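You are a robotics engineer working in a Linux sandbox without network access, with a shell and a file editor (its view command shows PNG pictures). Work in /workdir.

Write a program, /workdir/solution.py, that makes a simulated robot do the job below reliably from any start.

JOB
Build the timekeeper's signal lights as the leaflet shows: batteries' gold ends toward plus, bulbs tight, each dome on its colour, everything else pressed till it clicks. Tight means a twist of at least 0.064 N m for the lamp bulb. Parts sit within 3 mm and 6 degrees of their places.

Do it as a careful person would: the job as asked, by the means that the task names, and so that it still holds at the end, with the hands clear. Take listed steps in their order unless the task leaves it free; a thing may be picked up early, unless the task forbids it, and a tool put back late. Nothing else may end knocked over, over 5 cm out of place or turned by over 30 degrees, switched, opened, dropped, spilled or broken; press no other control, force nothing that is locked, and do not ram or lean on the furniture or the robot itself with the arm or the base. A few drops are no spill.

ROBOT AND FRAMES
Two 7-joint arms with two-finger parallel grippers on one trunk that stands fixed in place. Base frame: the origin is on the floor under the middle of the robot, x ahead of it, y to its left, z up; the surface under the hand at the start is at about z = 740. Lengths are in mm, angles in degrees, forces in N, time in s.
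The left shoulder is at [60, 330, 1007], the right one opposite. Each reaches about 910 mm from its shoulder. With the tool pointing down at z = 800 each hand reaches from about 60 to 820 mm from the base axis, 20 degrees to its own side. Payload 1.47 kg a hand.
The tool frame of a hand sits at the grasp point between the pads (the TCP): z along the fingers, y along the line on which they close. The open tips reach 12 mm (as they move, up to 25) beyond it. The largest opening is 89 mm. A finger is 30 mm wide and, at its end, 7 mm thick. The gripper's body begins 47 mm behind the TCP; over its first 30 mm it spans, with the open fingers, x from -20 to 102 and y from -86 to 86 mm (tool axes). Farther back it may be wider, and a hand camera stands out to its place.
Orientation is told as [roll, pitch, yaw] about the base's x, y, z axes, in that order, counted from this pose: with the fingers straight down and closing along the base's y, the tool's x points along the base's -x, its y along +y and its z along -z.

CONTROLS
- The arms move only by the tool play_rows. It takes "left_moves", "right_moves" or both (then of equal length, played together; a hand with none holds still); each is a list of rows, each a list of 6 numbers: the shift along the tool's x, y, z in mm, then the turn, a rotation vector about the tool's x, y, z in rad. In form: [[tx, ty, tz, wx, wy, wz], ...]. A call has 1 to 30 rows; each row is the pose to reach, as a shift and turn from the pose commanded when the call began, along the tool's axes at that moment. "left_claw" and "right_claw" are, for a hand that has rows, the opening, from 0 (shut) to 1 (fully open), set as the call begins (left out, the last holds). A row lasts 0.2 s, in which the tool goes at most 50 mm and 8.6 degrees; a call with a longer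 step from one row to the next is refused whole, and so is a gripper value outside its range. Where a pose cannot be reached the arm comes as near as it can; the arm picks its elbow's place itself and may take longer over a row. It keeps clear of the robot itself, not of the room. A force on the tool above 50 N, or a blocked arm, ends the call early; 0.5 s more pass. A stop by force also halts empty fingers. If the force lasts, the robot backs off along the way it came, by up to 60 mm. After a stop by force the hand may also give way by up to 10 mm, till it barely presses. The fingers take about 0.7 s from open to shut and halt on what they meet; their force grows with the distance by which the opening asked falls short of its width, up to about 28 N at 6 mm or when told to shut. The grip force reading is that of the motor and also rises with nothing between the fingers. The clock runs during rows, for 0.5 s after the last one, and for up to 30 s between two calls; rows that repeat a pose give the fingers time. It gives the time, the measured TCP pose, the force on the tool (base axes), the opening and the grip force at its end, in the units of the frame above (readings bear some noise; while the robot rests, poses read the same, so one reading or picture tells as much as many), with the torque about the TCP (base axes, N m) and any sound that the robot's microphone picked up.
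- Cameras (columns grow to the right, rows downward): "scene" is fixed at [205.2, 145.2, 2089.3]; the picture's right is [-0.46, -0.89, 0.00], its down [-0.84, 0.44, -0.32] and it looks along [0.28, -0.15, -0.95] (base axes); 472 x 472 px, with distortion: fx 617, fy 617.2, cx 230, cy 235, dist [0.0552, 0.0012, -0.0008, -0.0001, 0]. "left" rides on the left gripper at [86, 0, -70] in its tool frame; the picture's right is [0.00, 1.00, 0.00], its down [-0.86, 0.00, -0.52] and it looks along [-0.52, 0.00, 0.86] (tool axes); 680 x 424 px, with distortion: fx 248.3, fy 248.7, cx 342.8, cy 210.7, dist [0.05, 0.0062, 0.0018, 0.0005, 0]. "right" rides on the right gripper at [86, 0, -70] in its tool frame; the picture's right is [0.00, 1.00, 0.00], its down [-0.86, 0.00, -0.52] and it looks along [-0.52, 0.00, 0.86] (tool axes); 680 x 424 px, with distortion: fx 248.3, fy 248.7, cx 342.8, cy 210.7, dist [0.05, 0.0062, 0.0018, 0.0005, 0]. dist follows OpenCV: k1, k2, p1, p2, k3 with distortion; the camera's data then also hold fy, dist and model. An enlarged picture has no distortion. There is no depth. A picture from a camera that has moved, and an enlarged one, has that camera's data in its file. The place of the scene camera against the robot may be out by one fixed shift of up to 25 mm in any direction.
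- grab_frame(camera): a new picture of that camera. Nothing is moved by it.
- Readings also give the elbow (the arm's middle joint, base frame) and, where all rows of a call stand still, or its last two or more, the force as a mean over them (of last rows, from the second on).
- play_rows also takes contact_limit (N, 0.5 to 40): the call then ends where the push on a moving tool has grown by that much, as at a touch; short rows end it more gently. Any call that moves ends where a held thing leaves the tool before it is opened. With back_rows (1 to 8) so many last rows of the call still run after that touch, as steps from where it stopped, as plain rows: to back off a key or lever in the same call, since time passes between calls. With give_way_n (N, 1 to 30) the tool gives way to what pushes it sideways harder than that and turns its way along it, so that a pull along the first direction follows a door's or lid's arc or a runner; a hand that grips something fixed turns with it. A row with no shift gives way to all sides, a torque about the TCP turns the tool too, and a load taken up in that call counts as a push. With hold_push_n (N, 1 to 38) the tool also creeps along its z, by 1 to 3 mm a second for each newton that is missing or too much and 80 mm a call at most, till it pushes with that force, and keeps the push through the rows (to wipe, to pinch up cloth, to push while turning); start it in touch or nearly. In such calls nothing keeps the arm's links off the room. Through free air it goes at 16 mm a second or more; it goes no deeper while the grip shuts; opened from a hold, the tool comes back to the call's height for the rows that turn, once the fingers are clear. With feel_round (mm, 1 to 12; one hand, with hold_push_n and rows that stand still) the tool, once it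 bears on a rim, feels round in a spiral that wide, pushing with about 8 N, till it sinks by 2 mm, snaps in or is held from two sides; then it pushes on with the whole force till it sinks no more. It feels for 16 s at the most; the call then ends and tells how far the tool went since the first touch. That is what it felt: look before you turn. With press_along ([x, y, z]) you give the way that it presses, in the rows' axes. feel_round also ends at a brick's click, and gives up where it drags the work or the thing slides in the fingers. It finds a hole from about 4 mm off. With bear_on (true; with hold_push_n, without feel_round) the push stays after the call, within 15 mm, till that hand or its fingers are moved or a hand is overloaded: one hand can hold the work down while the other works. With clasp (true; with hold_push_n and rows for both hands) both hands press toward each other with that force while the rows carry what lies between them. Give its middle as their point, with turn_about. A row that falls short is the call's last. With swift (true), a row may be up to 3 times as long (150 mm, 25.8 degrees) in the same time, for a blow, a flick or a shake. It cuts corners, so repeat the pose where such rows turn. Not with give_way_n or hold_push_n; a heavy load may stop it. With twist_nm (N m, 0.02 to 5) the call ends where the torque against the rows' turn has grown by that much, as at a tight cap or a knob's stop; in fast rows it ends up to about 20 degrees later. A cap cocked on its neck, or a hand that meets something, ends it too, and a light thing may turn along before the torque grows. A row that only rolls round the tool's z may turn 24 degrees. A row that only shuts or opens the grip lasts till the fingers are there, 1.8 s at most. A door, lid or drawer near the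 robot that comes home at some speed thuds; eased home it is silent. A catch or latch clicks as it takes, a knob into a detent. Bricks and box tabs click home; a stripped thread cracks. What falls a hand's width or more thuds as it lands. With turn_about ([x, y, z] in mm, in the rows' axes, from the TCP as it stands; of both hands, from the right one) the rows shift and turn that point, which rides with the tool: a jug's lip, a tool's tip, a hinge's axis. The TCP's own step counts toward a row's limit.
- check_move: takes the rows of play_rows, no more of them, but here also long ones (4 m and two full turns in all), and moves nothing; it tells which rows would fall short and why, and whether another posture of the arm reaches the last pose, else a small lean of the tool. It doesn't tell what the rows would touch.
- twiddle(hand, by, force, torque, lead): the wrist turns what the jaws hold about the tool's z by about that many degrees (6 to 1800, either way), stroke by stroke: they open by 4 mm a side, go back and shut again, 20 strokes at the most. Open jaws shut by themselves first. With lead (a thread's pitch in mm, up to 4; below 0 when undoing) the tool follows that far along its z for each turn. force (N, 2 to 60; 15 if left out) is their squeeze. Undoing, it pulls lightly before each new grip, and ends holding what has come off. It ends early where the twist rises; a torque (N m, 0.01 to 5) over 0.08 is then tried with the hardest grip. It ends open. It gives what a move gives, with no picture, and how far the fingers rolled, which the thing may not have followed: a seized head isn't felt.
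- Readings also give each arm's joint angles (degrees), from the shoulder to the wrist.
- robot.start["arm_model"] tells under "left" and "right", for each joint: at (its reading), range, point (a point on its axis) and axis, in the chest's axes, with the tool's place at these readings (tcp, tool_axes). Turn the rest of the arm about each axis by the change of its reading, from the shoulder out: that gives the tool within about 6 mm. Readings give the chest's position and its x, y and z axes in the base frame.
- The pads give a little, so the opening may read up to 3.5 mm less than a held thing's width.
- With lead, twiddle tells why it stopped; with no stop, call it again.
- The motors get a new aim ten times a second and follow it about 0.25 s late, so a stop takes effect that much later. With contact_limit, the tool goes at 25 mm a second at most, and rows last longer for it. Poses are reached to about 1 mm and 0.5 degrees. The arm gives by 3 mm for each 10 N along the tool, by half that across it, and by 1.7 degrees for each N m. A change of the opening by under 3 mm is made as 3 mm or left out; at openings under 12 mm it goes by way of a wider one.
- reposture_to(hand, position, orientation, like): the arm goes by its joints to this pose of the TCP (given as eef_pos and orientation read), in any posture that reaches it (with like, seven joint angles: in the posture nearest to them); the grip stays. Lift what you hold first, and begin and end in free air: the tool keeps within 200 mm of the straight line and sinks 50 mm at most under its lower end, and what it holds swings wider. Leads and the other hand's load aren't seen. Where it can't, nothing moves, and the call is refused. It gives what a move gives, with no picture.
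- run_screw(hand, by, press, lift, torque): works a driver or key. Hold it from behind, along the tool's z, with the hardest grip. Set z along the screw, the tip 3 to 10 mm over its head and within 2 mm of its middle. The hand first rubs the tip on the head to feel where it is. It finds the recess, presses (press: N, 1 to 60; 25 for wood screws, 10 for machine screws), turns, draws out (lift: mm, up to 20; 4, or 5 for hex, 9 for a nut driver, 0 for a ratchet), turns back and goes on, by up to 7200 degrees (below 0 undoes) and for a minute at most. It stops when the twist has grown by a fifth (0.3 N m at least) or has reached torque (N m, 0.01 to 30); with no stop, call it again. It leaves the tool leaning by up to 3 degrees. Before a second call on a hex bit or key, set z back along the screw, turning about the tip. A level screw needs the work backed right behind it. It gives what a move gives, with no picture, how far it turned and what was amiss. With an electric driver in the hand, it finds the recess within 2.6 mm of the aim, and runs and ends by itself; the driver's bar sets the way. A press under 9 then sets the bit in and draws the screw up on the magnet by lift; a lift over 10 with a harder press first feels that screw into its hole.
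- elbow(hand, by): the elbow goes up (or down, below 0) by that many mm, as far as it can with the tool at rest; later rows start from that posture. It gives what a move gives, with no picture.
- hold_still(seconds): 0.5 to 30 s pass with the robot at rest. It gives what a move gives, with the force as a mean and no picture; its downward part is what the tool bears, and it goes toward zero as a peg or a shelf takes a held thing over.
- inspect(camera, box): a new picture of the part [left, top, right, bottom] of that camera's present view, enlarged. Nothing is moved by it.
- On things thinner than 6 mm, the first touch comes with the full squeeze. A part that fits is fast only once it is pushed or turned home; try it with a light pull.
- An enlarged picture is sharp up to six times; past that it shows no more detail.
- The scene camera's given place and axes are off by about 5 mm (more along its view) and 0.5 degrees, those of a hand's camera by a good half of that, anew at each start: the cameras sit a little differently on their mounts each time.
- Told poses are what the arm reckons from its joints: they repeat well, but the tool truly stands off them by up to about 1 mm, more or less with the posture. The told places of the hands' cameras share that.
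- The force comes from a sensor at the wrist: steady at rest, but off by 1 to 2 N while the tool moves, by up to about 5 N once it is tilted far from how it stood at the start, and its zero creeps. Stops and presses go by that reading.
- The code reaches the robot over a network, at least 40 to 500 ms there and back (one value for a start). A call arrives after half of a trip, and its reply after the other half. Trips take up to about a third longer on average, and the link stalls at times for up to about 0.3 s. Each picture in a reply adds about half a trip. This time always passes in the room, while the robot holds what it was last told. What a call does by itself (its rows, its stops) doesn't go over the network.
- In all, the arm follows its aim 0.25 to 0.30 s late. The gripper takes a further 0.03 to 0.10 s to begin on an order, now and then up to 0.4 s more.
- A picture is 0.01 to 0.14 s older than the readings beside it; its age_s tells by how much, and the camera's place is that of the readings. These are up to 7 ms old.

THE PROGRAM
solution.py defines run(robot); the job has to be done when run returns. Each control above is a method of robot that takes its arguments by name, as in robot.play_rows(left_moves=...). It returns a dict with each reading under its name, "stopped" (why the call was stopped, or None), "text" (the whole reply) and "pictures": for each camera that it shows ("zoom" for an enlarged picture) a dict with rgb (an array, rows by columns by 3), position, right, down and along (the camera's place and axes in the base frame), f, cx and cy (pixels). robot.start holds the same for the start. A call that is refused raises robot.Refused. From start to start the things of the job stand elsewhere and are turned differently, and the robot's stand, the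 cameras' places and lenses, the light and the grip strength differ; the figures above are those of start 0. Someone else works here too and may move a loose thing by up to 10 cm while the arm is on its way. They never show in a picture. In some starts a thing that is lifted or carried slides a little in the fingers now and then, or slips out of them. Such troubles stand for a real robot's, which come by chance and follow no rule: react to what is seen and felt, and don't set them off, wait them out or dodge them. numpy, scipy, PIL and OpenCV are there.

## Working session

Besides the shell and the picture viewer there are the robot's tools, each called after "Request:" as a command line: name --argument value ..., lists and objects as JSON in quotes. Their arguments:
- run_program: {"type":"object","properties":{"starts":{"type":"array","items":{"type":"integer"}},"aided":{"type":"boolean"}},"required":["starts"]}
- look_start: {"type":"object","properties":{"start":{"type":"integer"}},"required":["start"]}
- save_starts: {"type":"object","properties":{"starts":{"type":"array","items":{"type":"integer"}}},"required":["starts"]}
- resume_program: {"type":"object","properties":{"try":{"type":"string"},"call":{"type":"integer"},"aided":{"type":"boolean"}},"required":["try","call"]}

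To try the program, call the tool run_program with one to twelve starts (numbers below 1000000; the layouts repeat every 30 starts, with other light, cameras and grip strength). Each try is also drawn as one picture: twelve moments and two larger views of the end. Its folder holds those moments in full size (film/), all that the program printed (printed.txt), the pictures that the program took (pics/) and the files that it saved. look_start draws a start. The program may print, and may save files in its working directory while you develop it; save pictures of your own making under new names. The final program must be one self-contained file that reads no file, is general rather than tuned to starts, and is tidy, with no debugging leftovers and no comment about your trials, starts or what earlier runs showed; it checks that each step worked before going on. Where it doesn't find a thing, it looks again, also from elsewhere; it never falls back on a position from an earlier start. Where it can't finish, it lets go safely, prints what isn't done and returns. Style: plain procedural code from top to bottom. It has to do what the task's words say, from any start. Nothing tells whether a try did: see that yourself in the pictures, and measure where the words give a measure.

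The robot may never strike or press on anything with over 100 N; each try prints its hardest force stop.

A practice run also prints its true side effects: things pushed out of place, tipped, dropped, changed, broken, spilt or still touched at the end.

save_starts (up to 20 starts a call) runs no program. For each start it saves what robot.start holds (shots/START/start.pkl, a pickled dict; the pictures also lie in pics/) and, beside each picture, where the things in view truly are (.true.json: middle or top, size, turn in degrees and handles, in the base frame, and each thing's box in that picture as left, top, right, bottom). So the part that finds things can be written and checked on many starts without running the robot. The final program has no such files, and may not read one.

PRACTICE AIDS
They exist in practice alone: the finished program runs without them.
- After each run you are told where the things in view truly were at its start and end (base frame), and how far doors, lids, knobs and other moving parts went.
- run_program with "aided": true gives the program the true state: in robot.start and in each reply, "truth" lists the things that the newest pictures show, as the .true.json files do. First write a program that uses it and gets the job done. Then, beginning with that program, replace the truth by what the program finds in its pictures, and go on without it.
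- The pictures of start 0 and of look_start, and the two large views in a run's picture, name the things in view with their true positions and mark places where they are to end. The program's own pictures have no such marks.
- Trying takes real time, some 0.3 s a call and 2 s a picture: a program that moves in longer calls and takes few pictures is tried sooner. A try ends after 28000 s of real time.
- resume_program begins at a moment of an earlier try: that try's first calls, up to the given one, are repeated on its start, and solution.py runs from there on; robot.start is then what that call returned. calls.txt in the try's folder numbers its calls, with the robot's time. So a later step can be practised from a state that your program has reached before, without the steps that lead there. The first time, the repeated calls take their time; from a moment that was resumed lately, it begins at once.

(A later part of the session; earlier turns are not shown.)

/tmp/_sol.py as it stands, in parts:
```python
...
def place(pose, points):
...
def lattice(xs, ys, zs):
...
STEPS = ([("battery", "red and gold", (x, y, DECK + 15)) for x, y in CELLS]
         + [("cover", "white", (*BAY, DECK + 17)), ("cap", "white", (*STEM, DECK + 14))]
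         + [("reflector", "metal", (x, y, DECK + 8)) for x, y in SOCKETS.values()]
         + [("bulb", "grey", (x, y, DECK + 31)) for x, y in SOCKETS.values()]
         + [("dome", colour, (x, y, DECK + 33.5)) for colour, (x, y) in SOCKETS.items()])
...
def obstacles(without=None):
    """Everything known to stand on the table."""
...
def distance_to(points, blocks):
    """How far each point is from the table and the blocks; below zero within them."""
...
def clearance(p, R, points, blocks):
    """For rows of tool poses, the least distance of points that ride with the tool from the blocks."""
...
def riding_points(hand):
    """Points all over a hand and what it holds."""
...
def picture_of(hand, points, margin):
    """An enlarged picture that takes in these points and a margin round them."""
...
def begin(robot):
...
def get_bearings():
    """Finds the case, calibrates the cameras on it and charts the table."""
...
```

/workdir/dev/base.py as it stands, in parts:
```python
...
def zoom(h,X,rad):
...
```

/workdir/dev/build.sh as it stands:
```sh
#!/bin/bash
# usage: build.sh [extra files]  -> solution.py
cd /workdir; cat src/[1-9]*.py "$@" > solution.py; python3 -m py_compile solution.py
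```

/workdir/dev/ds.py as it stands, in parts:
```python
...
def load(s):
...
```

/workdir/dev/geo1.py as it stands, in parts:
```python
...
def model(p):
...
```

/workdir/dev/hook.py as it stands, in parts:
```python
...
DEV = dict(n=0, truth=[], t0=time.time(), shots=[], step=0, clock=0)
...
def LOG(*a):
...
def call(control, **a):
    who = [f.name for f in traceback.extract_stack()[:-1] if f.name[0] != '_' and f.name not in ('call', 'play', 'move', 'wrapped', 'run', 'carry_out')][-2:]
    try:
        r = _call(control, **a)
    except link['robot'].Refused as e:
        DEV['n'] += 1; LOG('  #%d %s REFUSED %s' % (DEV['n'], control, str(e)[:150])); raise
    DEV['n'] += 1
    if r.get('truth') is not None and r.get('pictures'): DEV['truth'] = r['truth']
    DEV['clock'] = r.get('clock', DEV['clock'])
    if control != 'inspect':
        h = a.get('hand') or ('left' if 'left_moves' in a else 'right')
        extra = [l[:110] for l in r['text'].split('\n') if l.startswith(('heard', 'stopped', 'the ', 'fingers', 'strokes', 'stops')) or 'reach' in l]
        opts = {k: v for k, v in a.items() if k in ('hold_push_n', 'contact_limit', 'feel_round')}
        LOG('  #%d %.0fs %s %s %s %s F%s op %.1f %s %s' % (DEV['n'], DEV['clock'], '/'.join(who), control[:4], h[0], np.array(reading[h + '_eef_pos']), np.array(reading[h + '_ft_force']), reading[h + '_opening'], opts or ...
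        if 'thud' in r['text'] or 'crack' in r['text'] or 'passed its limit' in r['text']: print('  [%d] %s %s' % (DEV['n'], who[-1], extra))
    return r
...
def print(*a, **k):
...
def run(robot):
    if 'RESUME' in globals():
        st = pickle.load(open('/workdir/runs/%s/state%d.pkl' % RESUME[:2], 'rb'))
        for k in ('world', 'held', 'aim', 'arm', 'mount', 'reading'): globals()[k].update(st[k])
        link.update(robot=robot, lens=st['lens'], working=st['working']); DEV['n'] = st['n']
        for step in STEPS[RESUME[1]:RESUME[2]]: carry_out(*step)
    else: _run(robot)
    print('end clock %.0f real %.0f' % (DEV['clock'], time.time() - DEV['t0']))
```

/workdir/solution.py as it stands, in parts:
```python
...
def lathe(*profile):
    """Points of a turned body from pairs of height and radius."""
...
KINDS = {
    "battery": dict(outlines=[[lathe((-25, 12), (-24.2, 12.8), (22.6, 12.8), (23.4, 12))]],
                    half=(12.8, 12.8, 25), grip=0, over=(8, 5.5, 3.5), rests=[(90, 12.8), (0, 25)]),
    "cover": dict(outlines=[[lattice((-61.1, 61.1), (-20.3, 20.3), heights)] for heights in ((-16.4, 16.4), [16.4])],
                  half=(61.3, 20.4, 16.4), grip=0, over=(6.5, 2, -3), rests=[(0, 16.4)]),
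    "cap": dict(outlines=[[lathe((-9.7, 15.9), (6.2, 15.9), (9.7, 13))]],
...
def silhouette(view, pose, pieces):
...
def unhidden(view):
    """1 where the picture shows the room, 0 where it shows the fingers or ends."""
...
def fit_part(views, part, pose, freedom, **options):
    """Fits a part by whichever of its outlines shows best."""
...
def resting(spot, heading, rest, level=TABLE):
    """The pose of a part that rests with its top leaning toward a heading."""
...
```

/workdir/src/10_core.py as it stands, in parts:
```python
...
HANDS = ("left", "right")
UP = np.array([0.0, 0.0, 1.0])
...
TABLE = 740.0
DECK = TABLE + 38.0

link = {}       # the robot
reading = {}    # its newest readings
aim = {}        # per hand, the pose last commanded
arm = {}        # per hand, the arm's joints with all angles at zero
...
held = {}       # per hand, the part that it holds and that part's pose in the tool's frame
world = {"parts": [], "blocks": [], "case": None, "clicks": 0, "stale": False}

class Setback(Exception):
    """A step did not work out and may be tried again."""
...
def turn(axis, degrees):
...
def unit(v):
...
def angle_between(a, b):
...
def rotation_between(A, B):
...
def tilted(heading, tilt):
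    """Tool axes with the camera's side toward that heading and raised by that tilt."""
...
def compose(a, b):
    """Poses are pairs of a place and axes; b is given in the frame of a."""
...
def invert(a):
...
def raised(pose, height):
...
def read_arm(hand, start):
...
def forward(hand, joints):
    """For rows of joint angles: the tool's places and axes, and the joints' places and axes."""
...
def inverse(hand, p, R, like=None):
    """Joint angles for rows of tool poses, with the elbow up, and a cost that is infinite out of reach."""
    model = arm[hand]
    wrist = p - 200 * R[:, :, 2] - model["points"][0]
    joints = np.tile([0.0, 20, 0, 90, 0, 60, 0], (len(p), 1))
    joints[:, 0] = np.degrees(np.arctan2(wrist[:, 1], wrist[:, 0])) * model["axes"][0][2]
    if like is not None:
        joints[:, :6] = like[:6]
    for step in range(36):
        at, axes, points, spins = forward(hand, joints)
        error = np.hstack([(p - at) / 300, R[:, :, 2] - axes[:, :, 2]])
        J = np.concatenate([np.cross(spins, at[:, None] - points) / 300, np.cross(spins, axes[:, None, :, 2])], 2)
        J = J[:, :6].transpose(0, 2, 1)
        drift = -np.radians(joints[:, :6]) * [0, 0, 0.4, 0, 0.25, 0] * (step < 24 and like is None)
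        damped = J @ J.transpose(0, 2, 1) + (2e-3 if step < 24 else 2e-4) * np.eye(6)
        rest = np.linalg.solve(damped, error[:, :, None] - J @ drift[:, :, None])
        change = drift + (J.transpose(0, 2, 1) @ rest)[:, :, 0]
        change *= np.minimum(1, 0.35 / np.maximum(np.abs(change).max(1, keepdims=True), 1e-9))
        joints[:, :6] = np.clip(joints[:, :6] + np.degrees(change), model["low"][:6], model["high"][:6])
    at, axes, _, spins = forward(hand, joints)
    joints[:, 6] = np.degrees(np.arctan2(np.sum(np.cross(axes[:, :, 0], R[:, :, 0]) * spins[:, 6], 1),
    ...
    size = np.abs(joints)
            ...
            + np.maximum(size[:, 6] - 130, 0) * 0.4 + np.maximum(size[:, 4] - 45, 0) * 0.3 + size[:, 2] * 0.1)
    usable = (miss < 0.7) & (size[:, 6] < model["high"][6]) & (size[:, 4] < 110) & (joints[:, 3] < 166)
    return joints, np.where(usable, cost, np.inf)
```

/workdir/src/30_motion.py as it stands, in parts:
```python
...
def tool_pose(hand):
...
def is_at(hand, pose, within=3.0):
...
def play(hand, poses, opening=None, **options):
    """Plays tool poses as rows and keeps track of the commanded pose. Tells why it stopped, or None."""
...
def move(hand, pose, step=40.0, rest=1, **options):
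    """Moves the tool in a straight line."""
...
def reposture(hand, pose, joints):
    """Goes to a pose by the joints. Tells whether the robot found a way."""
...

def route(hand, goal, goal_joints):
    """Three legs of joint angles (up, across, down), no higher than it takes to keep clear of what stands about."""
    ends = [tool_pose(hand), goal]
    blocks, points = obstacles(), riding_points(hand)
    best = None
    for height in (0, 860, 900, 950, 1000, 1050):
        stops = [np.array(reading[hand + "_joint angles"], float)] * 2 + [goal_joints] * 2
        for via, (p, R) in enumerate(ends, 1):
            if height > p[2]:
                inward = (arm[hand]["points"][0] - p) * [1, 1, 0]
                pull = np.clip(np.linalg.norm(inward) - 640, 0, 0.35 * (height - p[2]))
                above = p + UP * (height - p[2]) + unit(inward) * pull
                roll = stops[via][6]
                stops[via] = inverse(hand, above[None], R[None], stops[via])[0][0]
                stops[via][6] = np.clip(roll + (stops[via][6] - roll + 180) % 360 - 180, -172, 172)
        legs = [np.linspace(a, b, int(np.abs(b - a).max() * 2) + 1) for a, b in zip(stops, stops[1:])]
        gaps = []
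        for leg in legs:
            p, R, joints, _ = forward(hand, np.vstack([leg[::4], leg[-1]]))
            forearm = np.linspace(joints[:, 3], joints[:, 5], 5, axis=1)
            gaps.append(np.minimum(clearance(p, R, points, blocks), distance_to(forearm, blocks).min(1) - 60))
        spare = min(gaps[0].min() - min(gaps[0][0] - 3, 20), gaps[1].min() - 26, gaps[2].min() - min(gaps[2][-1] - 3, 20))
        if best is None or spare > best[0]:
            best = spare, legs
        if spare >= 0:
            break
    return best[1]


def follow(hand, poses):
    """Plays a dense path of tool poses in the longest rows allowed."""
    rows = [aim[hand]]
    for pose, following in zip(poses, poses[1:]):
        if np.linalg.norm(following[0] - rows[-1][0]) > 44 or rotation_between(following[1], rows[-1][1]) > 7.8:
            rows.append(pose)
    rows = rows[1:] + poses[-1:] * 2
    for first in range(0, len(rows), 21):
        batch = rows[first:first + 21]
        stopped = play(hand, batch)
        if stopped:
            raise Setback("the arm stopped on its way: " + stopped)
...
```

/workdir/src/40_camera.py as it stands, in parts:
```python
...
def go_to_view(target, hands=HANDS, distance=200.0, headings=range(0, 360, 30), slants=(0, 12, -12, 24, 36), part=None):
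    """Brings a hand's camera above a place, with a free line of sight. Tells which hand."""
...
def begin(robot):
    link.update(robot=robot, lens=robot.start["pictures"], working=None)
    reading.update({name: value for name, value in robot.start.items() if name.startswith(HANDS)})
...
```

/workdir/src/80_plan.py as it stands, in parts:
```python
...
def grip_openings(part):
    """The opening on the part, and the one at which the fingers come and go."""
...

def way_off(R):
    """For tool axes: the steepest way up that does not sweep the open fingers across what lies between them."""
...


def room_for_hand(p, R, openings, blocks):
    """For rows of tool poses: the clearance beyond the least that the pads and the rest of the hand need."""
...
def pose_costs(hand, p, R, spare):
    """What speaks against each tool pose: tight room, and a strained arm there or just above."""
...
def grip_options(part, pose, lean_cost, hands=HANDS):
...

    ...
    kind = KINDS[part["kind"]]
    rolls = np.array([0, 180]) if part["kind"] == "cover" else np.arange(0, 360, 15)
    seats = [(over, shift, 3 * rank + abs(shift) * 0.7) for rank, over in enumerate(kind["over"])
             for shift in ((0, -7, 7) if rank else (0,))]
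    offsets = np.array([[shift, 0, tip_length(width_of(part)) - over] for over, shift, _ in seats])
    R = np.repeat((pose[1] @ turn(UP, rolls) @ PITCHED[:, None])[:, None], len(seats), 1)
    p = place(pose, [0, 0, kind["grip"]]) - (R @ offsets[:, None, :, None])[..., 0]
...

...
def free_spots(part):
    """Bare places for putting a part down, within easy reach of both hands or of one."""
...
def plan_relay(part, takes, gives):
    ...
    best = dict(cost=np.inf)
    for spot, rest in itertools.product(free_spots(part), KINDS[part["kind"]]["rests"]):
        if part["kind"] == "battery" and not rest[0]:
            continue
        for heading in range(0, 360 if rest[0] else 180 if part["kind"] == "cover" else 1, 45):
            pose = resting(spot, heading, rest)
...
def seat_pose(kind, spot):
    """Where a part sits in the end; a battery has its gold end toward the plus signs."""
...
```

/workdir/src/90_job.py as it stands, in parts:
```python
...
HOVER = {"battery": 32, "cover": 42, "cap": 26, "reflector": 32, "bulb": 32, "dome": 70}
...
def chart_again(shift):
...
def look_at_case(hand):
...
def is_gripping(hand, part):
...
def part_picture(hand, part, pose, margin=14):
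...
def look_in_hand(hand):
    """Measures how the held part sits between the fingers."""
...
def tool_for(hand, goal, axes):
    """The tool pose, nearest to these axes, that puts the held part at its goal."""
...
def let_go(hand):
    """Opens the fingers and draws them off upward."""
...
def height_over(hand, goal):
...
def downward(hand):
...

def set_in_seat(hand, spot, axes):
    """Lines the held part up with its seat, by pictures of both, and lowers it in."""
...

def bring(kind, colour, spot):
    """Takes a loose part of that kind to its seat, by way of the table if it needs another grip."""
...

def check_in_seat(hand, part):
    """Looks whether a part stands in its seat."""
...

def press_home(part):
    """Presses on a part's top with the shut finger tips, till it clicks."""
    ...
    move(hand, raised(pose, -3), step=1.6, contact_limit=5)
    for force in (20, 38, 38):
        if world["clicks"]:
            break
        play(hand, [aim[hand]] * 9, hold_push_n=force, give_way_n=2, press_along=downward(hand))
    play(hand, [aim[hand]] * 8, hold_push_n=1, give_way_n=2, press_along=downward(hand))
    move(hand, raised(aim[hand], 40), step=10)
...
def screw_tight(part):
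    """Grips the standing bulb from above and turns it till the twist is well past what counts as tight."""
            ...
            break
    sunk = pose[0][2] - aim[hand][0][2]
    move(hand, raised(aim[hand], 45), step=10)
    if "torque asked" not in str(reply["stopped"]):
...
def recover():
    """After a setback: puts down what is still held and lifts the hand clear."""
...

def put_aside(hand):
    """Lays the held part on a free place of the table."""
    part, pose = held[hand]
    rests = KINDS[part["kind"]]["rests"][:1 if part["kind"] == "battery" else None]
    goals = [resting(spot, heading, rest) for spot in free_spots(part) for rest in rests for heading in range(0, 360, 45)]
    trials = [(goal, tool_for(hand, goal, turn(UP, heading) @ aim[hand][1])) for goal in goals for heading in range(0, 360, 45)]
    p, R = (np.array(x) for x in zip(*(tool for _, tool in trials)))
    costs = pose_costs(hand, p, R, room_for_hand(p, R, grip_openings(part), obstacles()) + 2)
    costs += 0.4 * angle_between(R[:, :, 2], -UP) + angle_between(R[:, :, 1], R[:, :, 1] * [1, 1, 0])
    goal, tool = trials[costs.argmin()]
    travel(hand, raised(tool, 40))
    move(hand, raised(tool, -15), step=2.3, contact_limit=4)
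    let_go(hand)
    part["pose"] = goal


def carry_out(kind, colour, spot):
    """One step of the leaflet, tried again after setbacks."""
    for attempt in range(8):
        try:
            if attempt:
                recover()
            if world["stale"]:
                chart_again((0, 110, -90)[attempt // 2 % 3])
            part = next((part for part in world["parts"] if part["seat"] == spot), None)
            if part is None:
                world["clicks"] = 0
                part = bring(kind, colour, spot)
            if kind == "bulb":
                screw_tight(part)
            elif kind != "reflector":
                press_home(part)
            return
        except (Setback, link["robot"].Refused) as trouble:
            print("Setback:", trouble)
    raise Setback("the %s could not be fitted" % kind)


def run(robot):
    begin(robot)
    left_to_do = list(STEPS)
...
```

```bash
cd /workdir; python3 - <<'EOF'
import re
s=open('src/10_core.py').read()
s=s.replace('''DECK = TABLE + 38.0
''','''DECK = TABLE + 38.0
SIDE = {"left": 1, "right": -1}
PARKING = np.array([230.0, 620.0, 1030.0])
''')
s=s.replace('''    usable = (miss < 0.7) & (size[:, 6] < model["high"][6]) & (size[:, 4] < 110) & (joints[:, 3] < 166)
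''','''    from_other = np.linalg.norm(p[:, :2] - PARKING[:2] * [1, -SIDE[hand]], axis=1)
    cost += np.maximum(500 - from_other, 0) * 0.1
    usable = ((miss < 0.7) & (size[:, 6] < model["high"][6]) & (size[:, 4] < 110) & (joints[:, 3] < 166)
              & (from_other > 280))
''')
open('src/10_core.py','w').write(s)
s=open('src/30_motion.py').read()
a=s.index('def route(')
s=s[:a]+'''def route(hand, goal, goal_joints):
    """Three legs of joint angles (up, across, down), no higher than it takes to keep clear of what stands about."""
    ends = [tool_pose(hand), goal]
    blocks, points = obstacles(), riding_points(hand)
    best = -np.inf, None
    for height in (0, 860, 900, 950, 1000, 1050, 1100):
        stops = [np.array(reading[hand + "_joint angles"], float)] * 2 + [goal_joints] * 2
        for via, (p, R) in enumerate(ends, 1):
            if height > p[2]:
                inward = (arm[hand]["points"][0] - p) * [1, 1, 0]
                pull = np.clip(np.linalg.norm(inward) - 640, 0, 0.35 * (height - p[2]))
                above = p + UP * (height - p[2]) + unit(inward) * pull
                roll = stops[via][6]
                stops[via] = inverse(hand, above[None], R[None], stops[via])[0][0]
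                stops[via][6] = np.clip(roll + (stops[via][6] - roll + 180) % 360 - 180, -172, 172)
        legs = [np.linspace(a, b, int(np.abs(b - a).max() * 2) + 1) for a, b in zip(stops, stops[1:])]
        gaps = []
        for leg in legs:
            p, R, joints, _ = forward(hand, np.vstack([leg[::4], leg[-1]]))
            forearm = np.linspace(joints[:, 3], joints[:, 5], 5, axis=1)
            gaps.append(np.minimum(clearance(p, R, points, blocks), distance_to(forearm, blocks).min(1) - 60))
            if leg is legs[1]:
                over_table = clearance(p, R, points, [])
        spare = min(gaps[0].min() - min(gaps[0][0] - 3, 20), gaps[1].min() - 26, over_table.min() - 66,
                    gaps[2].min() - np.clip(gaps[2][-1] - 3, 0, 20))
        if spare > best[0] and min(gaps[1].min(), gaps[2].min(), gaps[0].min() - min(gaps[0][0] - 3, 0)) > 0:
            best = spare, legs
        if spare >= 0:
            break
    if best[1] is None:
        raise Setback("no free way leads there")
    return best[1]


def follow(hand, poses):
    """Plays a dense path of tool poses as rows."""
    rows = [aim[hand]]
    for pose, following in zip(poses, poses[1:]):
        if np.linalg.norm(following[0] - rows[-1][0]) > 25 or rotation_between(following[1], rows[-1][1]) > 7.5:
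            rows.append(pose)
    if play(hand, rows[1:] + poses[-1:] * 2) or not is_at(hand, poses[-1], 10):
        aim[hand] = tool_pose(hand)
        raise Setback("the arm fell short on its way")


def glide(hand, leg, end=None):
    """Goes along a path of joint angles: by the joints, in pieces if need be, or else by rows."""
    p, R, _, _ = forward(hand, leg)
    poses = list(zip(p, R))[:-1] + [end or (p[-1], R[-1])]
    off_line = np.linalg.norm(np.cross(p - p[0], unit(p[-1] - p[0])), axis=1).max()
    if off_line < 150 and p[:, 2].min() > min(p[0, 2], p[-1, 2]) - 35 and reposture(hand, poses[-1], leg[-1]):
        return
    if len(leg) < 60:
        follow(hand, poses)
    else:
        glide(hand, leg[:len(leg) // 2 + 1])
        glide(hand, leg[len(leg) // 2:], end)


def travel(hand, goal):
    """Takes the tool through free air to a pose, with the other arm out of the way."""
    if link["working"] not in (None, hand):
        park(link["working"])
    link["working"] = hand
    joints, cost = inverse(hand, goal[0][None], goal[1][None])
    if not np.isfinite(cost[0]):
        raise Setback("a pose is out of reach")
    if not is_at(hand, aim[hand], 1.5):
        aim[hand] = tool_pose(hand)
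    legs = [leg for leg in route(hand, goal, joints[0]) if len(leg) > 2]
    for leg in legs:
        glide(hand, leg, goal if leg is legs[-1] else None)
    if aim[hand] is not goal or not is_at(hand, goal, 1.0):
        move(hand, goal)


def park(hand):
    link["working"] = hand
    travel(hand, (PARKING * [1, SIDE[hand], 1], tilted(60 * SIDE[hand] + 180, 0)))
    link["working"] = None
'''
open('src/30_motion.py','w').write(s)
EOF
cat > /tmp/t.py <<'EOF'
exec(open('/workdir/dev/off0.py').read())
st=pickle.load(open('/workdir/shots/0/start.pkl','rb')); reading.update(st)
for h in HANDS:
    read_arm(h,st)
    for hd in (0,60,120,180,240,300):
        j,c=inverse(h,(PARKING*[1,SIDE[h],1])[None],tilted(hd*SIDE[h],0)[None]); print(h,hd,j[0].round(),c)
EOF
python3 /tmp/t.py
```

```text
left 0 [-60. -28.  -0. 133.   0.  75. -60.] [0.]
left 60 [-60. -28.  -0. 133.   0.  75.   0.] [0.]
left 120 [-60. -28.  -0. 133.   0.  75.  60.] [0.]
left 180 [-60. -28.  -0. 133.   0.  75. 120.] [0.]
left 240 [ -60.  -28.   -0.  133.    0.   75. -180.] [inf]
left 300 [ -60.  -28.   -0.  133.    0.   75. -120.] [0.]
right 0 [-60. -28.  -0. 133.   0.  75. -60.] [0.]
right 60 [-60. -28.  -0. 133.   0.  75.   0.] [0.]
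right 120 [-60. -28.  -0. 133.   0.  75.  60.] [0.]
right 180 [-60. -28.  -0. 133.   0.  75. 120.] [0.]
right 240 [ -60.  -28.   -0.  133.    0.   75. -180.] [inf]
right 300 [ -60.  -28.   -0.  133.    0.   75. -120.] [0.]
```

```bash
cd /workdir; python3 - <<'EOF'
s=open('src/30_motion.py').read()
s=s.replace("tilted(60 * SIDE[hand] + 180, 0)","tilted(60 * SIDE[hand], 0)")
s=s.replace('''    link["working"] = hand
    joints, cost = inverse(hand, goal[0][None], goal[1][None])
''','''    link.update(working=hand, goal=(hand, goal))
    joints, cost = inverse(hand, goal[0][None], goal[1][None])
''')
open('src/30_motion.py','w').write(s)

s=open('src/10_core.py').read()
s=s.replace('''    cost += np.maximum(500 - from_other, 0) * 0.1
''','''    cost += np.maximum(500 - from_other, 0) * 0.1
    for other, (place_then, axes_then) in world["mishaps"]:
        alike = (np.linalg.norm(p - place_then, axis=1) < 130) & (np.sum(R * axes_then, (1, 2)) > 2.75)
        cost += 10 * alike * (other == hand)
''')
s=s.replace('''"clicks": 0, "stale": False}''','''"clicks": 0, "stale": False, "mishaps": []}''')
open('src/10_core.py','w').write(s)

s=open('src/40_camera.py').read()
s=s.replace('link.update(robot=robot, lens=robot.start["pictures"], working=None)','link.update(robot=robot, lens=robot.start["pictures"], working=None, goal=None)')
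open('src/40_camera.py','w').write(s)

s=open('src/90_job.py').read()
a=s.index('def set_in_seat('); b=s.index('def bring(')
s=s[:a]+'''def line_up(hand, spot, axes):
    """Brings the held part over its seat, by pictures of both. Gives the tool's pose with the part seated."""
    kind = held[hand][0]["kind"]
    for _ in range(2):
        look_in_hand(hand)
        if not look_at_case(hand):
            world["stale"] = True
            raise Setback("the case's rings are not where they were")
        p, R = tool_for(hand, seat_pose(kind, spot), axes)
        if (room_for_hand(p[None] + UP, R[None], grip_openings(held[hand][0])[:1], obstacles())[0] < -2.5
                or rotation_between(R, axes) > 45):
            raise Setback("the %s sits too badly in the fingers" % kind)
        if np.linalg.norm((p - aim[hand][0])[:2]) > 15 or rotation_between(R, aim[hand][1]) > 10:
            travel(hand, raised((p, R), HOVER[kind] + 45))
        move(hand, raised((p, R), HOVER[kind]), step=10, rest=2)
    return p, R


def set_in_seat(hand, spot, axes):
    """Lowers the held part into its seat and lets go once it bears there."""
    part = held[hand][0]
    kind = part["kind"]
    rests_at = {"battery": 9.5, "bulb": 9}.get(kind, 3.5)
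    travel(hand, raised(tool_for(hand, seat_pose(kind, spot), axes), HOVER[kind] + 45))
    for _ in range(2):
        seated = line_up(hand, spot, axes)
        goal = seat_pose(kind, spot)
        bears = move(hand, raised(seated, -6), step=(HOVER[kind] + 6) / 24, contact_limit=5)
        if not is_gripping(hand, part):
            raise Setback("the %s has slipped out" % kind)
        if height_over(hand, goal) > rests_at:
            play(hand, [aim[hand]] * 5, hold_push_n=12, feel_round=4, press_along=downward(hand))
        if bears and height_over(hand, goal) <= rests_at:
            let_go(hand)
            part.update(seat=spot, pose=goal)
            return
        move(hand, raised(aim[hand], HOVER[kind] + 20 - height_over(hand, goal)), step=10)
    raise Setback("the %s does not go into its seat" % kind)


'''+s[b:]

a=s.index('def check_in_seat('); b=s.index('def press_home(')
s=s[:a]+'''def shows_in_seat(hand, part):
    look_at_case(hand)
    seat = part["pose"]
    view = part_picture(hand, part, seat)
    if part["kind"] == "dome":
        ring = silhouette(view, seat, [lathe((-33.5, 34))])
        view["unhidden"] = unhidden(view) * (1 - ring)
    pose, on_edge, _ = fit_part([view], part, raised(seat, 2), (3, 3, 2, 2, 2, 2))
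    off = pose[0] - seat[0]
    return (on_edge > 0.35 and np.linalg.norm(off[:2]) < 4.5 and off[2] < 11
            and angle_between(pose[1][:, 2], seat[1][:, 2]) < 14)


def check_in_seat(hand, part):
    """Looks whether a part stands in its seat, and once more from elsewhere before it counts as loose again."""
    if shows_in_seat(hand, part):
        return
    if not shows_in_seat(go_to_view(part["pose"][0], part=part), part):
        part["seat"], world["stale"] = None, True
    raise Setback("the %s did not show in its seat" % part["kind"])


'''+s[b:]
s=s.replace('''    sunk = pose[0][2] - aim[hand][0][2]
''','')
s=s.replace('''    for force in (20, 38, 38):
        if world["clicks"]:
            break
        play(hand, [aim[hand]] * 9, hold_push_n=force, give_way_n=2, press_along=downward(hand))
''','''    for force in (20, 38, 38):
        if not world["clicks"]:
            play(hand, [aim[hand]] * 9, hold_push_n=force, give_way_n=2, press_along=downward(hand))
''')
a=s.index('def put_aside('); b=s.index('def run(')
s=s[:a]+'''def put_aside(hand):
    """Lays the held part on a free place of the table, as near to a way that it rests as the grip allows."""
    part, pose = held[hand]
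    goals = [resting(spot, heading, rest) for spot in free_spots(part) for rest in ways_to_lay(part)
             for heading in range(0, 360, 45)]
    tools = [compose((goal[0], goal[1] @ turn(UP, roll)), invert(pose)) for goal in goals for roll in rolls_of(part)]
    p, R = (np.array(x) for x in zip(*tools))
    drop = np.maximum(1 - room_for_hand(p, R, grip_openings(part), []), 0)
    p += UP * drop[:, None]
    lean = angle_between(R[:, :, 2], -UP)
    spare = np.where(lean < 80, room_for_hand(p, R, grip_openings(part), obstacles()), -1)
    costs = pose_costs(hand, p, R, spare) + 0.4 * lean + 40 * np.abs(R[:, 2, 1]) + 4 * drop
    best = costs.argmin()
    if not np.isfinite(costs[best]):
        raise Setback("there is no place to lay the %s down" % part["kind"])
    travel(hand, raised((p[best], R[best]), 40))
    move(hand, raised(aim[hand], -55), step=2.3, contact_limit=4)
    let_go(hand)
    part["pose"] = goals[best // len(rolls_of(part))]


def carry_out(kind, colour, spot):
    """One step of the leaflet, tried again after setbacks."""
    world["mishaps"] = []
    for attempt in range(10):
        try:
            if attempt:
                recover()
            if world["stale"]:
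                chart_again((0, 110, -90)[attempt // 2 % 3])
            part = next((part for part in world["parts"] if part["seat"] == spot), None)
            if part is None:
                world["clicks"] = 0
                part = bring(kind, colour, spot)
            if kind == "bulb":
                screw_tight(part)
            elif kind == "reflector":
                check_in_seat(link["working"], part)
            else:
                press_home(part)
            return
        except (Setback, link["robot"].Refused) as trouble:
            print("Setback:", trouble)
            world["mishaps"].append(link["goal"])
    raise Setback("the %s could not be fitted" % kind)


'''+s[b:]
open('src/90_job.py','w').write(s)

s=open('src/80_plan.py').read()
s=s.replace('''def way_off(R):''','''def rolls_of(part):
    """The turns about its own axis that leave a part looking the same."""
    return np.arange(0, 360, 180 if part["kind"] == "cover" else 15)


def ways_to_lay(part):
    return KINDS[part["kind"]]["rests"][:1 if part["kind"] == "battery" else None]


def way_off(R):''')
s=s.replace('''    rolls = np.array([0, 180]) if part["kind"] == "cover" else np.arange(0, 360, 15)
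''','')
s=s.replace("turn(UP, rolls) @","turn(UP, rolls_of(part)) @")
s=s.replace('''itertools.product(free_spots(part), KINDS[part["kind"]]["rests"]):
        if part["kind"] == "battery" and not rest[0]:
            continue
''','''itertools.product(free_spots(part), ways_to_lay(part)):
''')
open('src/80_plan.py','w').write(s)

s=open('dev/hook.py').read()
s=s.replace("DEV['n'] += 1; LOG('  #%d %s REFUSED %s' % (DEV['n'], control, str(e)[:150])); raise","LOG('  #%d+ %s REFUSED %s' % (DEV['n'], control, str(e)[:150]), a if control == 'reposture_to' else ''); raise")
s=s.replace("if l.startswith(('heard', 'stopped', 'the ', 'fingers', 'strokes', 'stops'))","if l.startswith(('heard', 'stopped', 'the ', 'fingers', 'strokes'))")
s=s.replace("LOG('  #%d %.0fs %s %s %s %s F%s op %.1f %s %s' % (","LOG('  #%d %.0fs %s %s %s %s F%s op %.1f %s %s J%s' % (")
s=s.replace("opts or '', extra or ''))","opts or '', extra or '', ','.join('%d' % x for x in reading[h + '_joint angles'])))")
s=s.replace("f.name not in ('call', 'play', 'move', 'wrapped', 'run', 'carry_out')","f.name not in ('call', 'play', 'move', 'wrapped', 'run', 'carry_out', 'glide', 'reposture')")
s=s.replace("link.update(robot=robot, lens=st['lens'], working=st['working'])","link.update(robot=robot, lens=st['lens'], working=st['working'], goal=None)")
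open('dev/hook.py','w').write(s)
EOF
dev/build.sh dev/hook.py; grep -n "def check_in_seat" -A12 solution.py | head -5
```

```text
1345:def check_in_seat(hand, part):
1346-    """Looks whether a part stands in its seat, and once more from elsewhere before it counts as loose again."""
1347-    if shows_in_seat(hand, part):
1348-        return
1349-    if not shows_in_seat(go_to_view(part["pose"][0], part=part), part):
```

```bash
cd /workdir; cat > dev/x_bulb.py <<'EOF'

def run(robot):
    begin(robot)
    get_bearings()
    # leaflet look
    b=world['blocks'][-1]
    try:
        travel('right',(np.array([620.,b[0][1],980.]),tilted(0,75)))
        for i,box in enumerate([(120,0,560,274)]):
            v=picture_of('right',place((b[0],b[1]),lattice([-90],(-210,210),(-160,160))),5); cv2.imwrite('leaf.png',v['rgb'][...,::-1])
            v=picture_of('right',place((b[0],b[1]),lattice([-90],(-70,210),(-60,60))),5); cv2.imwrite('leaf2.png',v['rgb'][...,::-1])
    except Setback as e: print(e)
    carry_out(*STEPS[5])
    carry_out(*STEPS[8])
    hand=link['working']
    part=[p for p in world['parts'] if p['seat']==STEPS[8][2]][0]
    p,R=raised(part['pose'],24)[0],aim[hand][1]
    j7=reading[hand+'_joint angles'][6]
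    print('j7',j7)
    move(hand,raised((p,R),30),step=10)
    travel(hand,raised((p,R@turn(UP,j7-60 if False else 0)),50))
    move(hand,(p,aim[hand][1]),step=4,contact_limit=6)
    play(hand,[aim[hand]]*4,0)
    r=call('hold_still',seconds=1); print('zero',reading[hand+'_ft_torque'],reading[hand+'_ft_force'],reading[hand+'_finger_force'])
    out=[]
    for k in range(30):
        play(hand,[(aim[hand][0],aim[hand][1]@turn(UP,3))]*3)
        out.append((3*k+3,reading[hand+'_ft_torque'][2]))
    print(out)
EOF
dev/build.sh dev/hook.py dev/x_bulb.py
```

```text
(no output)
```

Request:
run_program --starts '[3]' --aided true

```text
start 3: the program ran to its end; ended at 249 s after 129 calls; force stops 0; side effects: sl bulb1 is still touched; picture: runs/017_start3/film.png
truly, at the start (base frame, mm): signal case middle [607.0, -18.0, 769.0], turned -84.0 degrees; lamp reflector middle [543.0, -277.0, 748.0], turned 153.0 degrees; lamp reflector middle [758.0, -350.0, 748.0], turned -101.0 degrees; lamp reflector middle [471.0, -256.0, 748.0], turned 44.0 degrees; thick battery middle [459.0, 31.0, 753.0], turned -65.0 degrees; thick battery middle [761.0, 160.0, 753.0], turned 13.0 degrees; battery cover middle [677.0, 397.0, 756.0], turned 168.0 degrees; lamp bulb middle [786.0, 14.0, 752.0], turned -18.0 degrees; lamp bulb middle [446.0, -169.0, 752.0], turned -96.0 degrees; lamp bulb middle [684.0, -267.0, 752.0], turned 55.0 degrees; green dome middle [781.0, -69.0, 773.0], turned -172.0 degrees; amber dome middle [773.0, -177.0, 767.0], turned -77.0 degrees; red dome middle [752.0, 320.0, 767.0], turned 4.0 degrees; button cap middle [548.0, 269.0, 750.0], turned -10.0 degrees; battery rest middle [598.0, 178.0, 745.0], turned -90.0 degrees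; bulb holder middle [633.0, -207.0, 750.0], turned -90.0 degrees
truly, at the end (base frame, mm): signal case middle [607.0, -18.0, 769.0], turned -84.0 degrees; lamp reflector middle [543.0, -277.0, 748.0], turned 153.0 degrees; lamp reflector middle [758.0, -350.0, 748.0], turned -101.0 degrees; lamp reflector middle [641.0, -15.0, 786.0], turned 80.0 degrees; thick battery middle [459.0, 31.0, 753.0], turned -65.0 degrees; thick battery middle [761.0, 160.0, 753.0], turned 13.0 degrees; battery cover middle [677.0, 397.0, 756.0], turned 168.0 degrees; lamp bulb middle [786.0, 14.0, 752.0], turned -18.0 degrees; lamp bulb middle [641.0, -14.0, 809.0], turned -144.0 degrees; lamp bulb middle [684.0, -267.0, 752.0], turned 55.0 degrees; green dome middle [781.0, -69.0, 773.0], turned -172.0 degrees; amber dome middle [773.0, -177.0, 767.0], turned -77.0 degrees; red dome middle [752.0, 320.0, 767.0], turned 4.0 degrees; button cap middle [548.0, 269.0, 750.0], turned -10.0 degrees; bulb holder middle [633.0, -207.0, 750.0], turned -90.0 degrees; battery rest middle [598.0, 178.0, 745.0], turned -90.0 degrees
[0/31] a pose is out of reach
[8/91] j7 103.3
[8/99] zero [-0.06, 0.0, -0.01] [1.7, 0.6, 0.7] 28.1
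[8/129] [(3, 0.12), (6, 0.1), (9, 0.11), (12, 0.54), (15, 0.51), (18, 0.47), (21, 0.43), (24, 0.38), (27, 0.3), (30, 0.35), (33, 0.47), (36, 0.5), (39, 0.5), (42, 0.43), (45, 0.41), (48, 0.38), (51, 0.36), (54, 0.44), (57, 0.45), (60, 0.51), (63, 0.46), (66, 0.43), (69, 0.37), (72, 0.33), (75, 0.35), (78, 0.45), (81, 0.46), (84, 0.47), (87, 0.42), (90, 0.39)]
```

```bash
cd /workdir; ls runs/003_start0/pics runs/004_start0/pics 2>/dev/null | head -20; cat > /tmp/leaf.py <<'EOF'
import cv2, numpy as np
def run(robot):
    r=robot.inspect(camera='scene',box=[95,5,315,165])
    cv2.imwrite('leaf.png',np.asarray(r['pictures']['zoom']['rgb'])[...,::-1])
    r=robot.inspect(camera='scene',box=[105,55,215,165])
    cv2.imwrite('leaf1.png',np.asarray(r['pictures']['zoom']['rgb'])[...,::-1])
    r=robot.inspect(camera='scene',box=[190,35,300,145])
    cv2.imwrite('leaf2.png',np.asarray(r['pictures']['zoom']['rgb'])[...,::-1])
EOF
grep -l "" runs/00[3-9]_start0/*.png runs/01[0-3]_start0/*.png | head -40; sed -n 1,200p runs/017_start3/log.txt | grep -v "fit look" | cut -c1-190 | sed -n 28,100p
```

```text
runs/003_start0/pics:
000_left.json
000_left.png
000_right.json
000_right.png
000_scene.json
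000_scene.png
001_zoom.json
001_zoom.png
002_zoom.json
002_zoom.png
003_zoom.json
003_zoom.png
004_zoom.json
004_zoom.png
005_zoom.json
005_zoom.png
006_zoom.json
006_zoom.png
007_zoom.json
runs/003_start0/film.png
runs/004_start0/film.png
runs/005_start0/film.png
runs/006_start0/film.png
runs/007_start0/film.png
runs/008_start0/film.png
runs/009_start0/film.png
runs/010_start0/film.png
runs/011_start0/film.png
runs/012_start0/film.png
runs/013_start0/film.png
  PLAN reflector [ 470.9 -256.5  747.9] cost 9 right to_seat True lean 0/0 [641.3 -14.6 786. ]
  #35 68s take/set_opening play r [ 471.3 -313.4  853.3] F[0.1 0.5 0.4] op 60.8   J-6,0,0,137,26,47,-114
  #36 74s take/travel repo r [ 470.8 -256.3  859.9] F[0.  0.1 0.5] op 60.8   J2,0,7,137,0,43,129
  #37 75s take/travel repo r [ 470.9 -256.8  822.1] F[ 0.1  0.  -0.3] op 60.8   J2,4,7,138,-1,37,129
    fit take reflector d[0.3 0.  0.3] rot 0.1 edge 0.95 seen 1.00 est-true [ 0.3 -0.4  0.2] tilt 0
    fit take reflector d[ 0.2  0.1 -0.2] rot 0.0 edge 0.99 seen 1.00 est-true [ 0.5 -0.3  0. ] tilt 0
  #39 76s bring/take play r [ 471.1 -256.6  812.8] F[0.1 0.1 0.1] op 54.9   J2,5,7,139,-1,35,130
  #40 79s bring/take play r [ 471.3 -256.5  772.3] F[ 0.  -0.2 -0.1] op 54.9 {'contact_limit': 6}  J2,11,7,139,-3,28,131
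  #41 81s bring/take play r [ 471.3 -256.5  772.5] F[-0.1 -0.3  0.1] op 39.5   J2,11,7,139,-3,28,131
  #42 83s bring/take play r [ 470.9 -256.7  822.6] F[ 0.3  0.  -0.2] op 39.5   J2,4,7,138,0,37,129
  #43 84s set_in_seat/travel repo r [ 470.6 -257.   859.8] F[ 0.1 -0.2 -0.2] op 39.5   J2,0,7,137,0,43,129
  #44 86s set_in_seat/travel repo r [641.5 -15.7 887. ] F[0.1 0.2 0. ] op 39.5   J28,42,0,68,0,68,112
  #45 88s set_in_seat/travel play r [640.9 -14.6 887.2] F[ 0.1 -0.1 -0.1] op 39.5   J28,42,0,68,0,68,112
    case ok=True d[ 0.6 -0.8] dyaw -0.06 [ 0.4 -1. ]
  #48 90s set_in_seat/line_up play r [641.9 -16.9 841.3] F[0.1 0.1 0.2] op 39.5   J28,44,0,73,1,61,111
    case ok=True d[-0.3  0.4] dyaw 0.02 [ 0.  -0.5]
  #51 92s set_in_seat/line_up play r [642.  -16.9 841.4] F[0.  0.1 0.2] op 39.5   J28,44,0,73,1,61,111
  #52 98s bring/set_in_seat play r [641.4 -15.9 807.1] F[-0.1  1.5  0.9] op 39.5 {'contact_limit': 5} ['stopped in row 25 (right hand): the force on the tool changed by as much as was asked;
    height over -2.2
    height over -2.2
  #53 99s set_in_seat/let_go play r [641.4 -15.9 807.2] F[-0.1  0.1  0.2] op 54.9   J28,47,0,74,1,57,111
  #54 101s set_in_seat/let_go play r [641.6 -15.9 852.5] F[ 0.1  0.3 -0.1] op 54.9   J28,44,0,72,1,63,111
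    case ok=True d[ 0.2 -0.2] dyaw -0.04 [ 0.3 -0.7]
    fit shows_in_seat reflector d[ 0.2 -1.2 -1.7] rot 1.8 edge 0.66 seen 1.00 est-true [ 1.  -1.3  0.3] tilt 0
STEP 8 bulb grey call 56 real 132
  #57 106s go_to_view/travel repo r [ 417.3 -116.6  856.9] F[ 0.1 -0.3  0.1] op 54.9   J38,1,0,135,-25,49,116
  #58 108s go_to_view/travel play r [ 418.  -116.2  856.9] F[0.2 0.2 0.3] op 54.9   J38,1,0,134,-25,49,116
    fit locate bulb d[ 0. -0. -0.] rot 0.0 edge 0.84 seen 1.00 est-true [ 0.8 -0.7 -0.4] tilt 76
  PLAN bulb [ 446.8 -169.7  751.6] cost 52 right to_seat True lean 16/60 [641.8 -15.2 809. ]
  #60 110s take/set_opening play r [ 418.  -116.2  856.9] F[0.2 0.2 0.2] op 47.9   J38,1,0,134,-25,49,116
  #61 114s take/travel repo r [ 449.1 -154.   859.8] F[-0.1  0.1  0. ] op 47.9   J26,7,3,126,-15,57,-43
  #62 115s take/travel repo r [ 448.9 -153.7  821.8] F[-0.3  0.6 -0.4] op 47.9   J31,11,-1,127,-16,51,-42
    fit take bulb d[-0.1 -0.   0.1] rot 1.0 edge 0.80 seen 1.00 est-true [ 0.7 -0.7 -0.3] tilt 76
    fit take bulb d[-0.3  0.1  0.2] rot 0.0 edge 0.89 seen 1.00 est-true [ 0.5 -0.6 -0.2] tilt 76
  #64 116s bring/take play r [ 448.2 -154.1  811.8] F[-0.2  0.1 -0.2] op 42.0   J31,12,-1,128,-16,49,-42
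  #65 119s bring/take play r [ 448.3 -153.9  771.7] F[-0.3  0.1 -0.4] op 42.0 {'contact_limit': 6}  J31,17,-2,129,-18,43,-40
  #66 121s bring/take play r [ 448.3 -154.   771.8] F[-0.1  0.3 -0.2] op 28.0   J31,17,-2,129,-18,43,-40
  #67 123s bring/take play r [ 448.3 -153.7  822.6] F[-0.1  0.3 -0.5] op 28.0   J31,11,-1,127,-16,51,-43
  #68 124s set_in_seat/travel repo r [ 448.5 -153.4  950.6] F[ 0.2  0.  -0.2] op 28.0   J30,0,0,118,-13,71,-47
  #69 126s set_in_seat/travel repo r [580.5 -76.6 911.9] F[ 0.4  0.2 -0.2] op 28.0   J23,10,3,123,-18,20,-18
  #70 128s set_in_seat/travel repo r [623.4 -27.8 949.4] F[0.8 0.2 0.2] op 28.0   J13,20,8,128,-21,-29,9
  #71 129s set_in_seat/travel repo r [629.4 -24.5 906.4] F[0.6 0.2 0.1] op 28.0   J16,28,6,126,-17,-35,5
    case ok=True d[-0.9  0.6] dyaw 0.25 [-0.6 -0.1]
  #74 131s set_in_seat/line_up play r [628.3 -23.2 861.9] F[ 1.   0.1 -0.2] op 28.0   J18,35,5,125,-15,-40,2
    case ok=True d[ 0.1 -0.7] dyaw 0.04 [-0.5 -0.8]
  #77 132s set_in_seat/line_up play r [628.3 -23.2 862. ] F[ 1.1 -0.1 -0.1] op 28.0   J18,35,5,125,-15,-40,2
  #78 137s bring/set_in_seat play r [628.6 -23.6 834.6] F[1.2 0.1 0.6] op 28.0 {'contact_limit': 5} ['stopped in row 21 (right hand): the force on the tool changed by as much as was asked; t
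    height over 4.4
    height over 4.4
  #79 139s set_in_seat/let_go play r [628.6 -23.6 834.6] F[0.8 0.3 0.2] op 42.3   J19,39,4,124,-14,-43,1
  #80 141s set_in_seat/let_go play r [628.3 -23.6 879.7] F[1.1 0.1 0.2] op 42.3   J17,32,5,126,-16,-38,3
  #81 142s screw_tight/set_opening play r [628.3 -23.5 879.7] F[1.1 0.2 0.2] op 60.5   J17,32,5,126,-16,-38,3
  #82 143s screw_tight/travel repo r [622.7 -26.7 950.3] F[0.8 0.1 0.2] op 60.5   J13,20,9,128,-21,-29,8
  #83 146s screw_tight/travel repo r [622.9 -25.2 950.5] F[ 0.4  0.2 -0.2] op 60.5   J27,35,0,70,0,74,-1
  #84 147s screw_tight/travel repo r [641.1 -14.6 884.1] F[ 0.  -0.3 -0.1] op 60.5   J27,43,1,68,0,68,-1
  #85 148s screw_tight/travel play r [640.6 -15.2 883.1] F[0.3 0.1 0. ] op 60.5   J27,42,0,69,0,68,-1
    case ok=True d[-0.1  0.9] dyaw -0.17 [-0.6  0. ]
    fit shows_in_seat bulb d[-1.  -0.9  2.3] rot 0.9 edge 0.81 seen 1.00 est-true [-1.1 -1.2 -0.7] tilt 0
  #88 150s <module>/screw_tight play r [641.  -14.1 862.9] F[-0.1 -0.1 -0.4] op 40.3   J27,44,1,70,0,65,-1
  #89 152s <module>/screw_tight play r [640.9 -14.1 832.9] F[ 0.1  0.3 -0.1] op 40.3 {'contact_limit': 6}  J27,45,1,72,0,61,-1
  #90 200s <module>/screw_tight twid r [641.1 -14.7 827.7] F[0. 0. 0.] op 41.2  ['fingers rolled: 660.0', 'strokes: 6', 'stopped: the twist at the wrist rose to the torque asked for'] J37,47
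  #91 202s <module>/screw_tight play r [641.1 -14.8 872.8] F[-0.1  0.2 -0.1] op 41.2   J37,44,-13,69,10,67,103
!!! j7 103.3
  #92 203s <module> play r [640.5 -13.9 863.2] F[-0.3  0.  -0.3] op 41.2   J37,44,-13,70,10,66,103
  #93 204s <module>/travel repo r [629.1 -19.7 900.4] F[-0.1  0.1 -0.5] op 41.2   J38,39,-14,72,9,69,103
  #94 205s <module>/travel repo r [635.6 -17.1 899.7] F[ 0.  -0.1 -0.1] op 41.2   J29,41,0,69,0,69,108
  #95 206s <module>/travel repo r [640.6 -13.9 883.9] F[0.  0.2 0.2] op 41.2   J29,43,0,68,0,68,108
  #96 207s <module>/travel play r [640.2 -14.3 883.1] F[ 0.   0.1 -0.2] op 41.2   J29,43,0,68,0,68,108
  #97 210s <module> play r [640.6 -14.  833.3] F[-0.1  0.2 -0.2] op 41.2 {'contact_limit': 6}  J29,45,-1,72,0,62,108
  #98 212s <module> play r [640.9 -14.  833.5] F[1.3 0.5 0.3] op 27.2   J29,46,-1,72,0,62,108
  #99 214s <module> hold r [640.9 -14.  833.5] F[1.7 0.6 0.7] op 27.2   J29,45,-1,72,0,62,108
!!! zero [-0.06, 0.0, -0.01] [1.7, 0.6, 0.7] 28.1
  #100 215s <module> play r [640.9 -14.  833.5] F[0.1 0.2 0.2] op 27.2   J29,46,-1,72,1,62,110
```

```bash
cd /workdir; python3 - <<'EOF'
import cv2,glob,numpy as np
fs=sorted(glob.glob('runs/003_start0/pics/*zoom.png'))
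print(len(fs))
ims=[cv2.resize(cv2.imread(f),(240,150)) for f in fs[:24]]
while len(ims)%6: ims.append(ims[0]*0)
cv2.imwrite('/tmp/m.png',np.vstack([np.hstack(ims[i:i+6]) for i in range(0,len(ims),6)]))
print(fs[:24])
EOF
```

```text
9
['runs/003_start0/pics/001_zoom.png', 'runs/003_start0/pics/002_zoom.png', 'runs/003_start0/pics/003_zoom.png', 'runs/003_start0/pics/004_zoom.png', 'runs/003_start0/pics/005_zoom.png', 'runs/003_start0/pics/006_zoom.png', 'runs/003_start0/pics/007_zoom.png', 'runs/003_start0/pics/008_zoom.png', 'runs/003_start0/pics/009_zoom.png']
```

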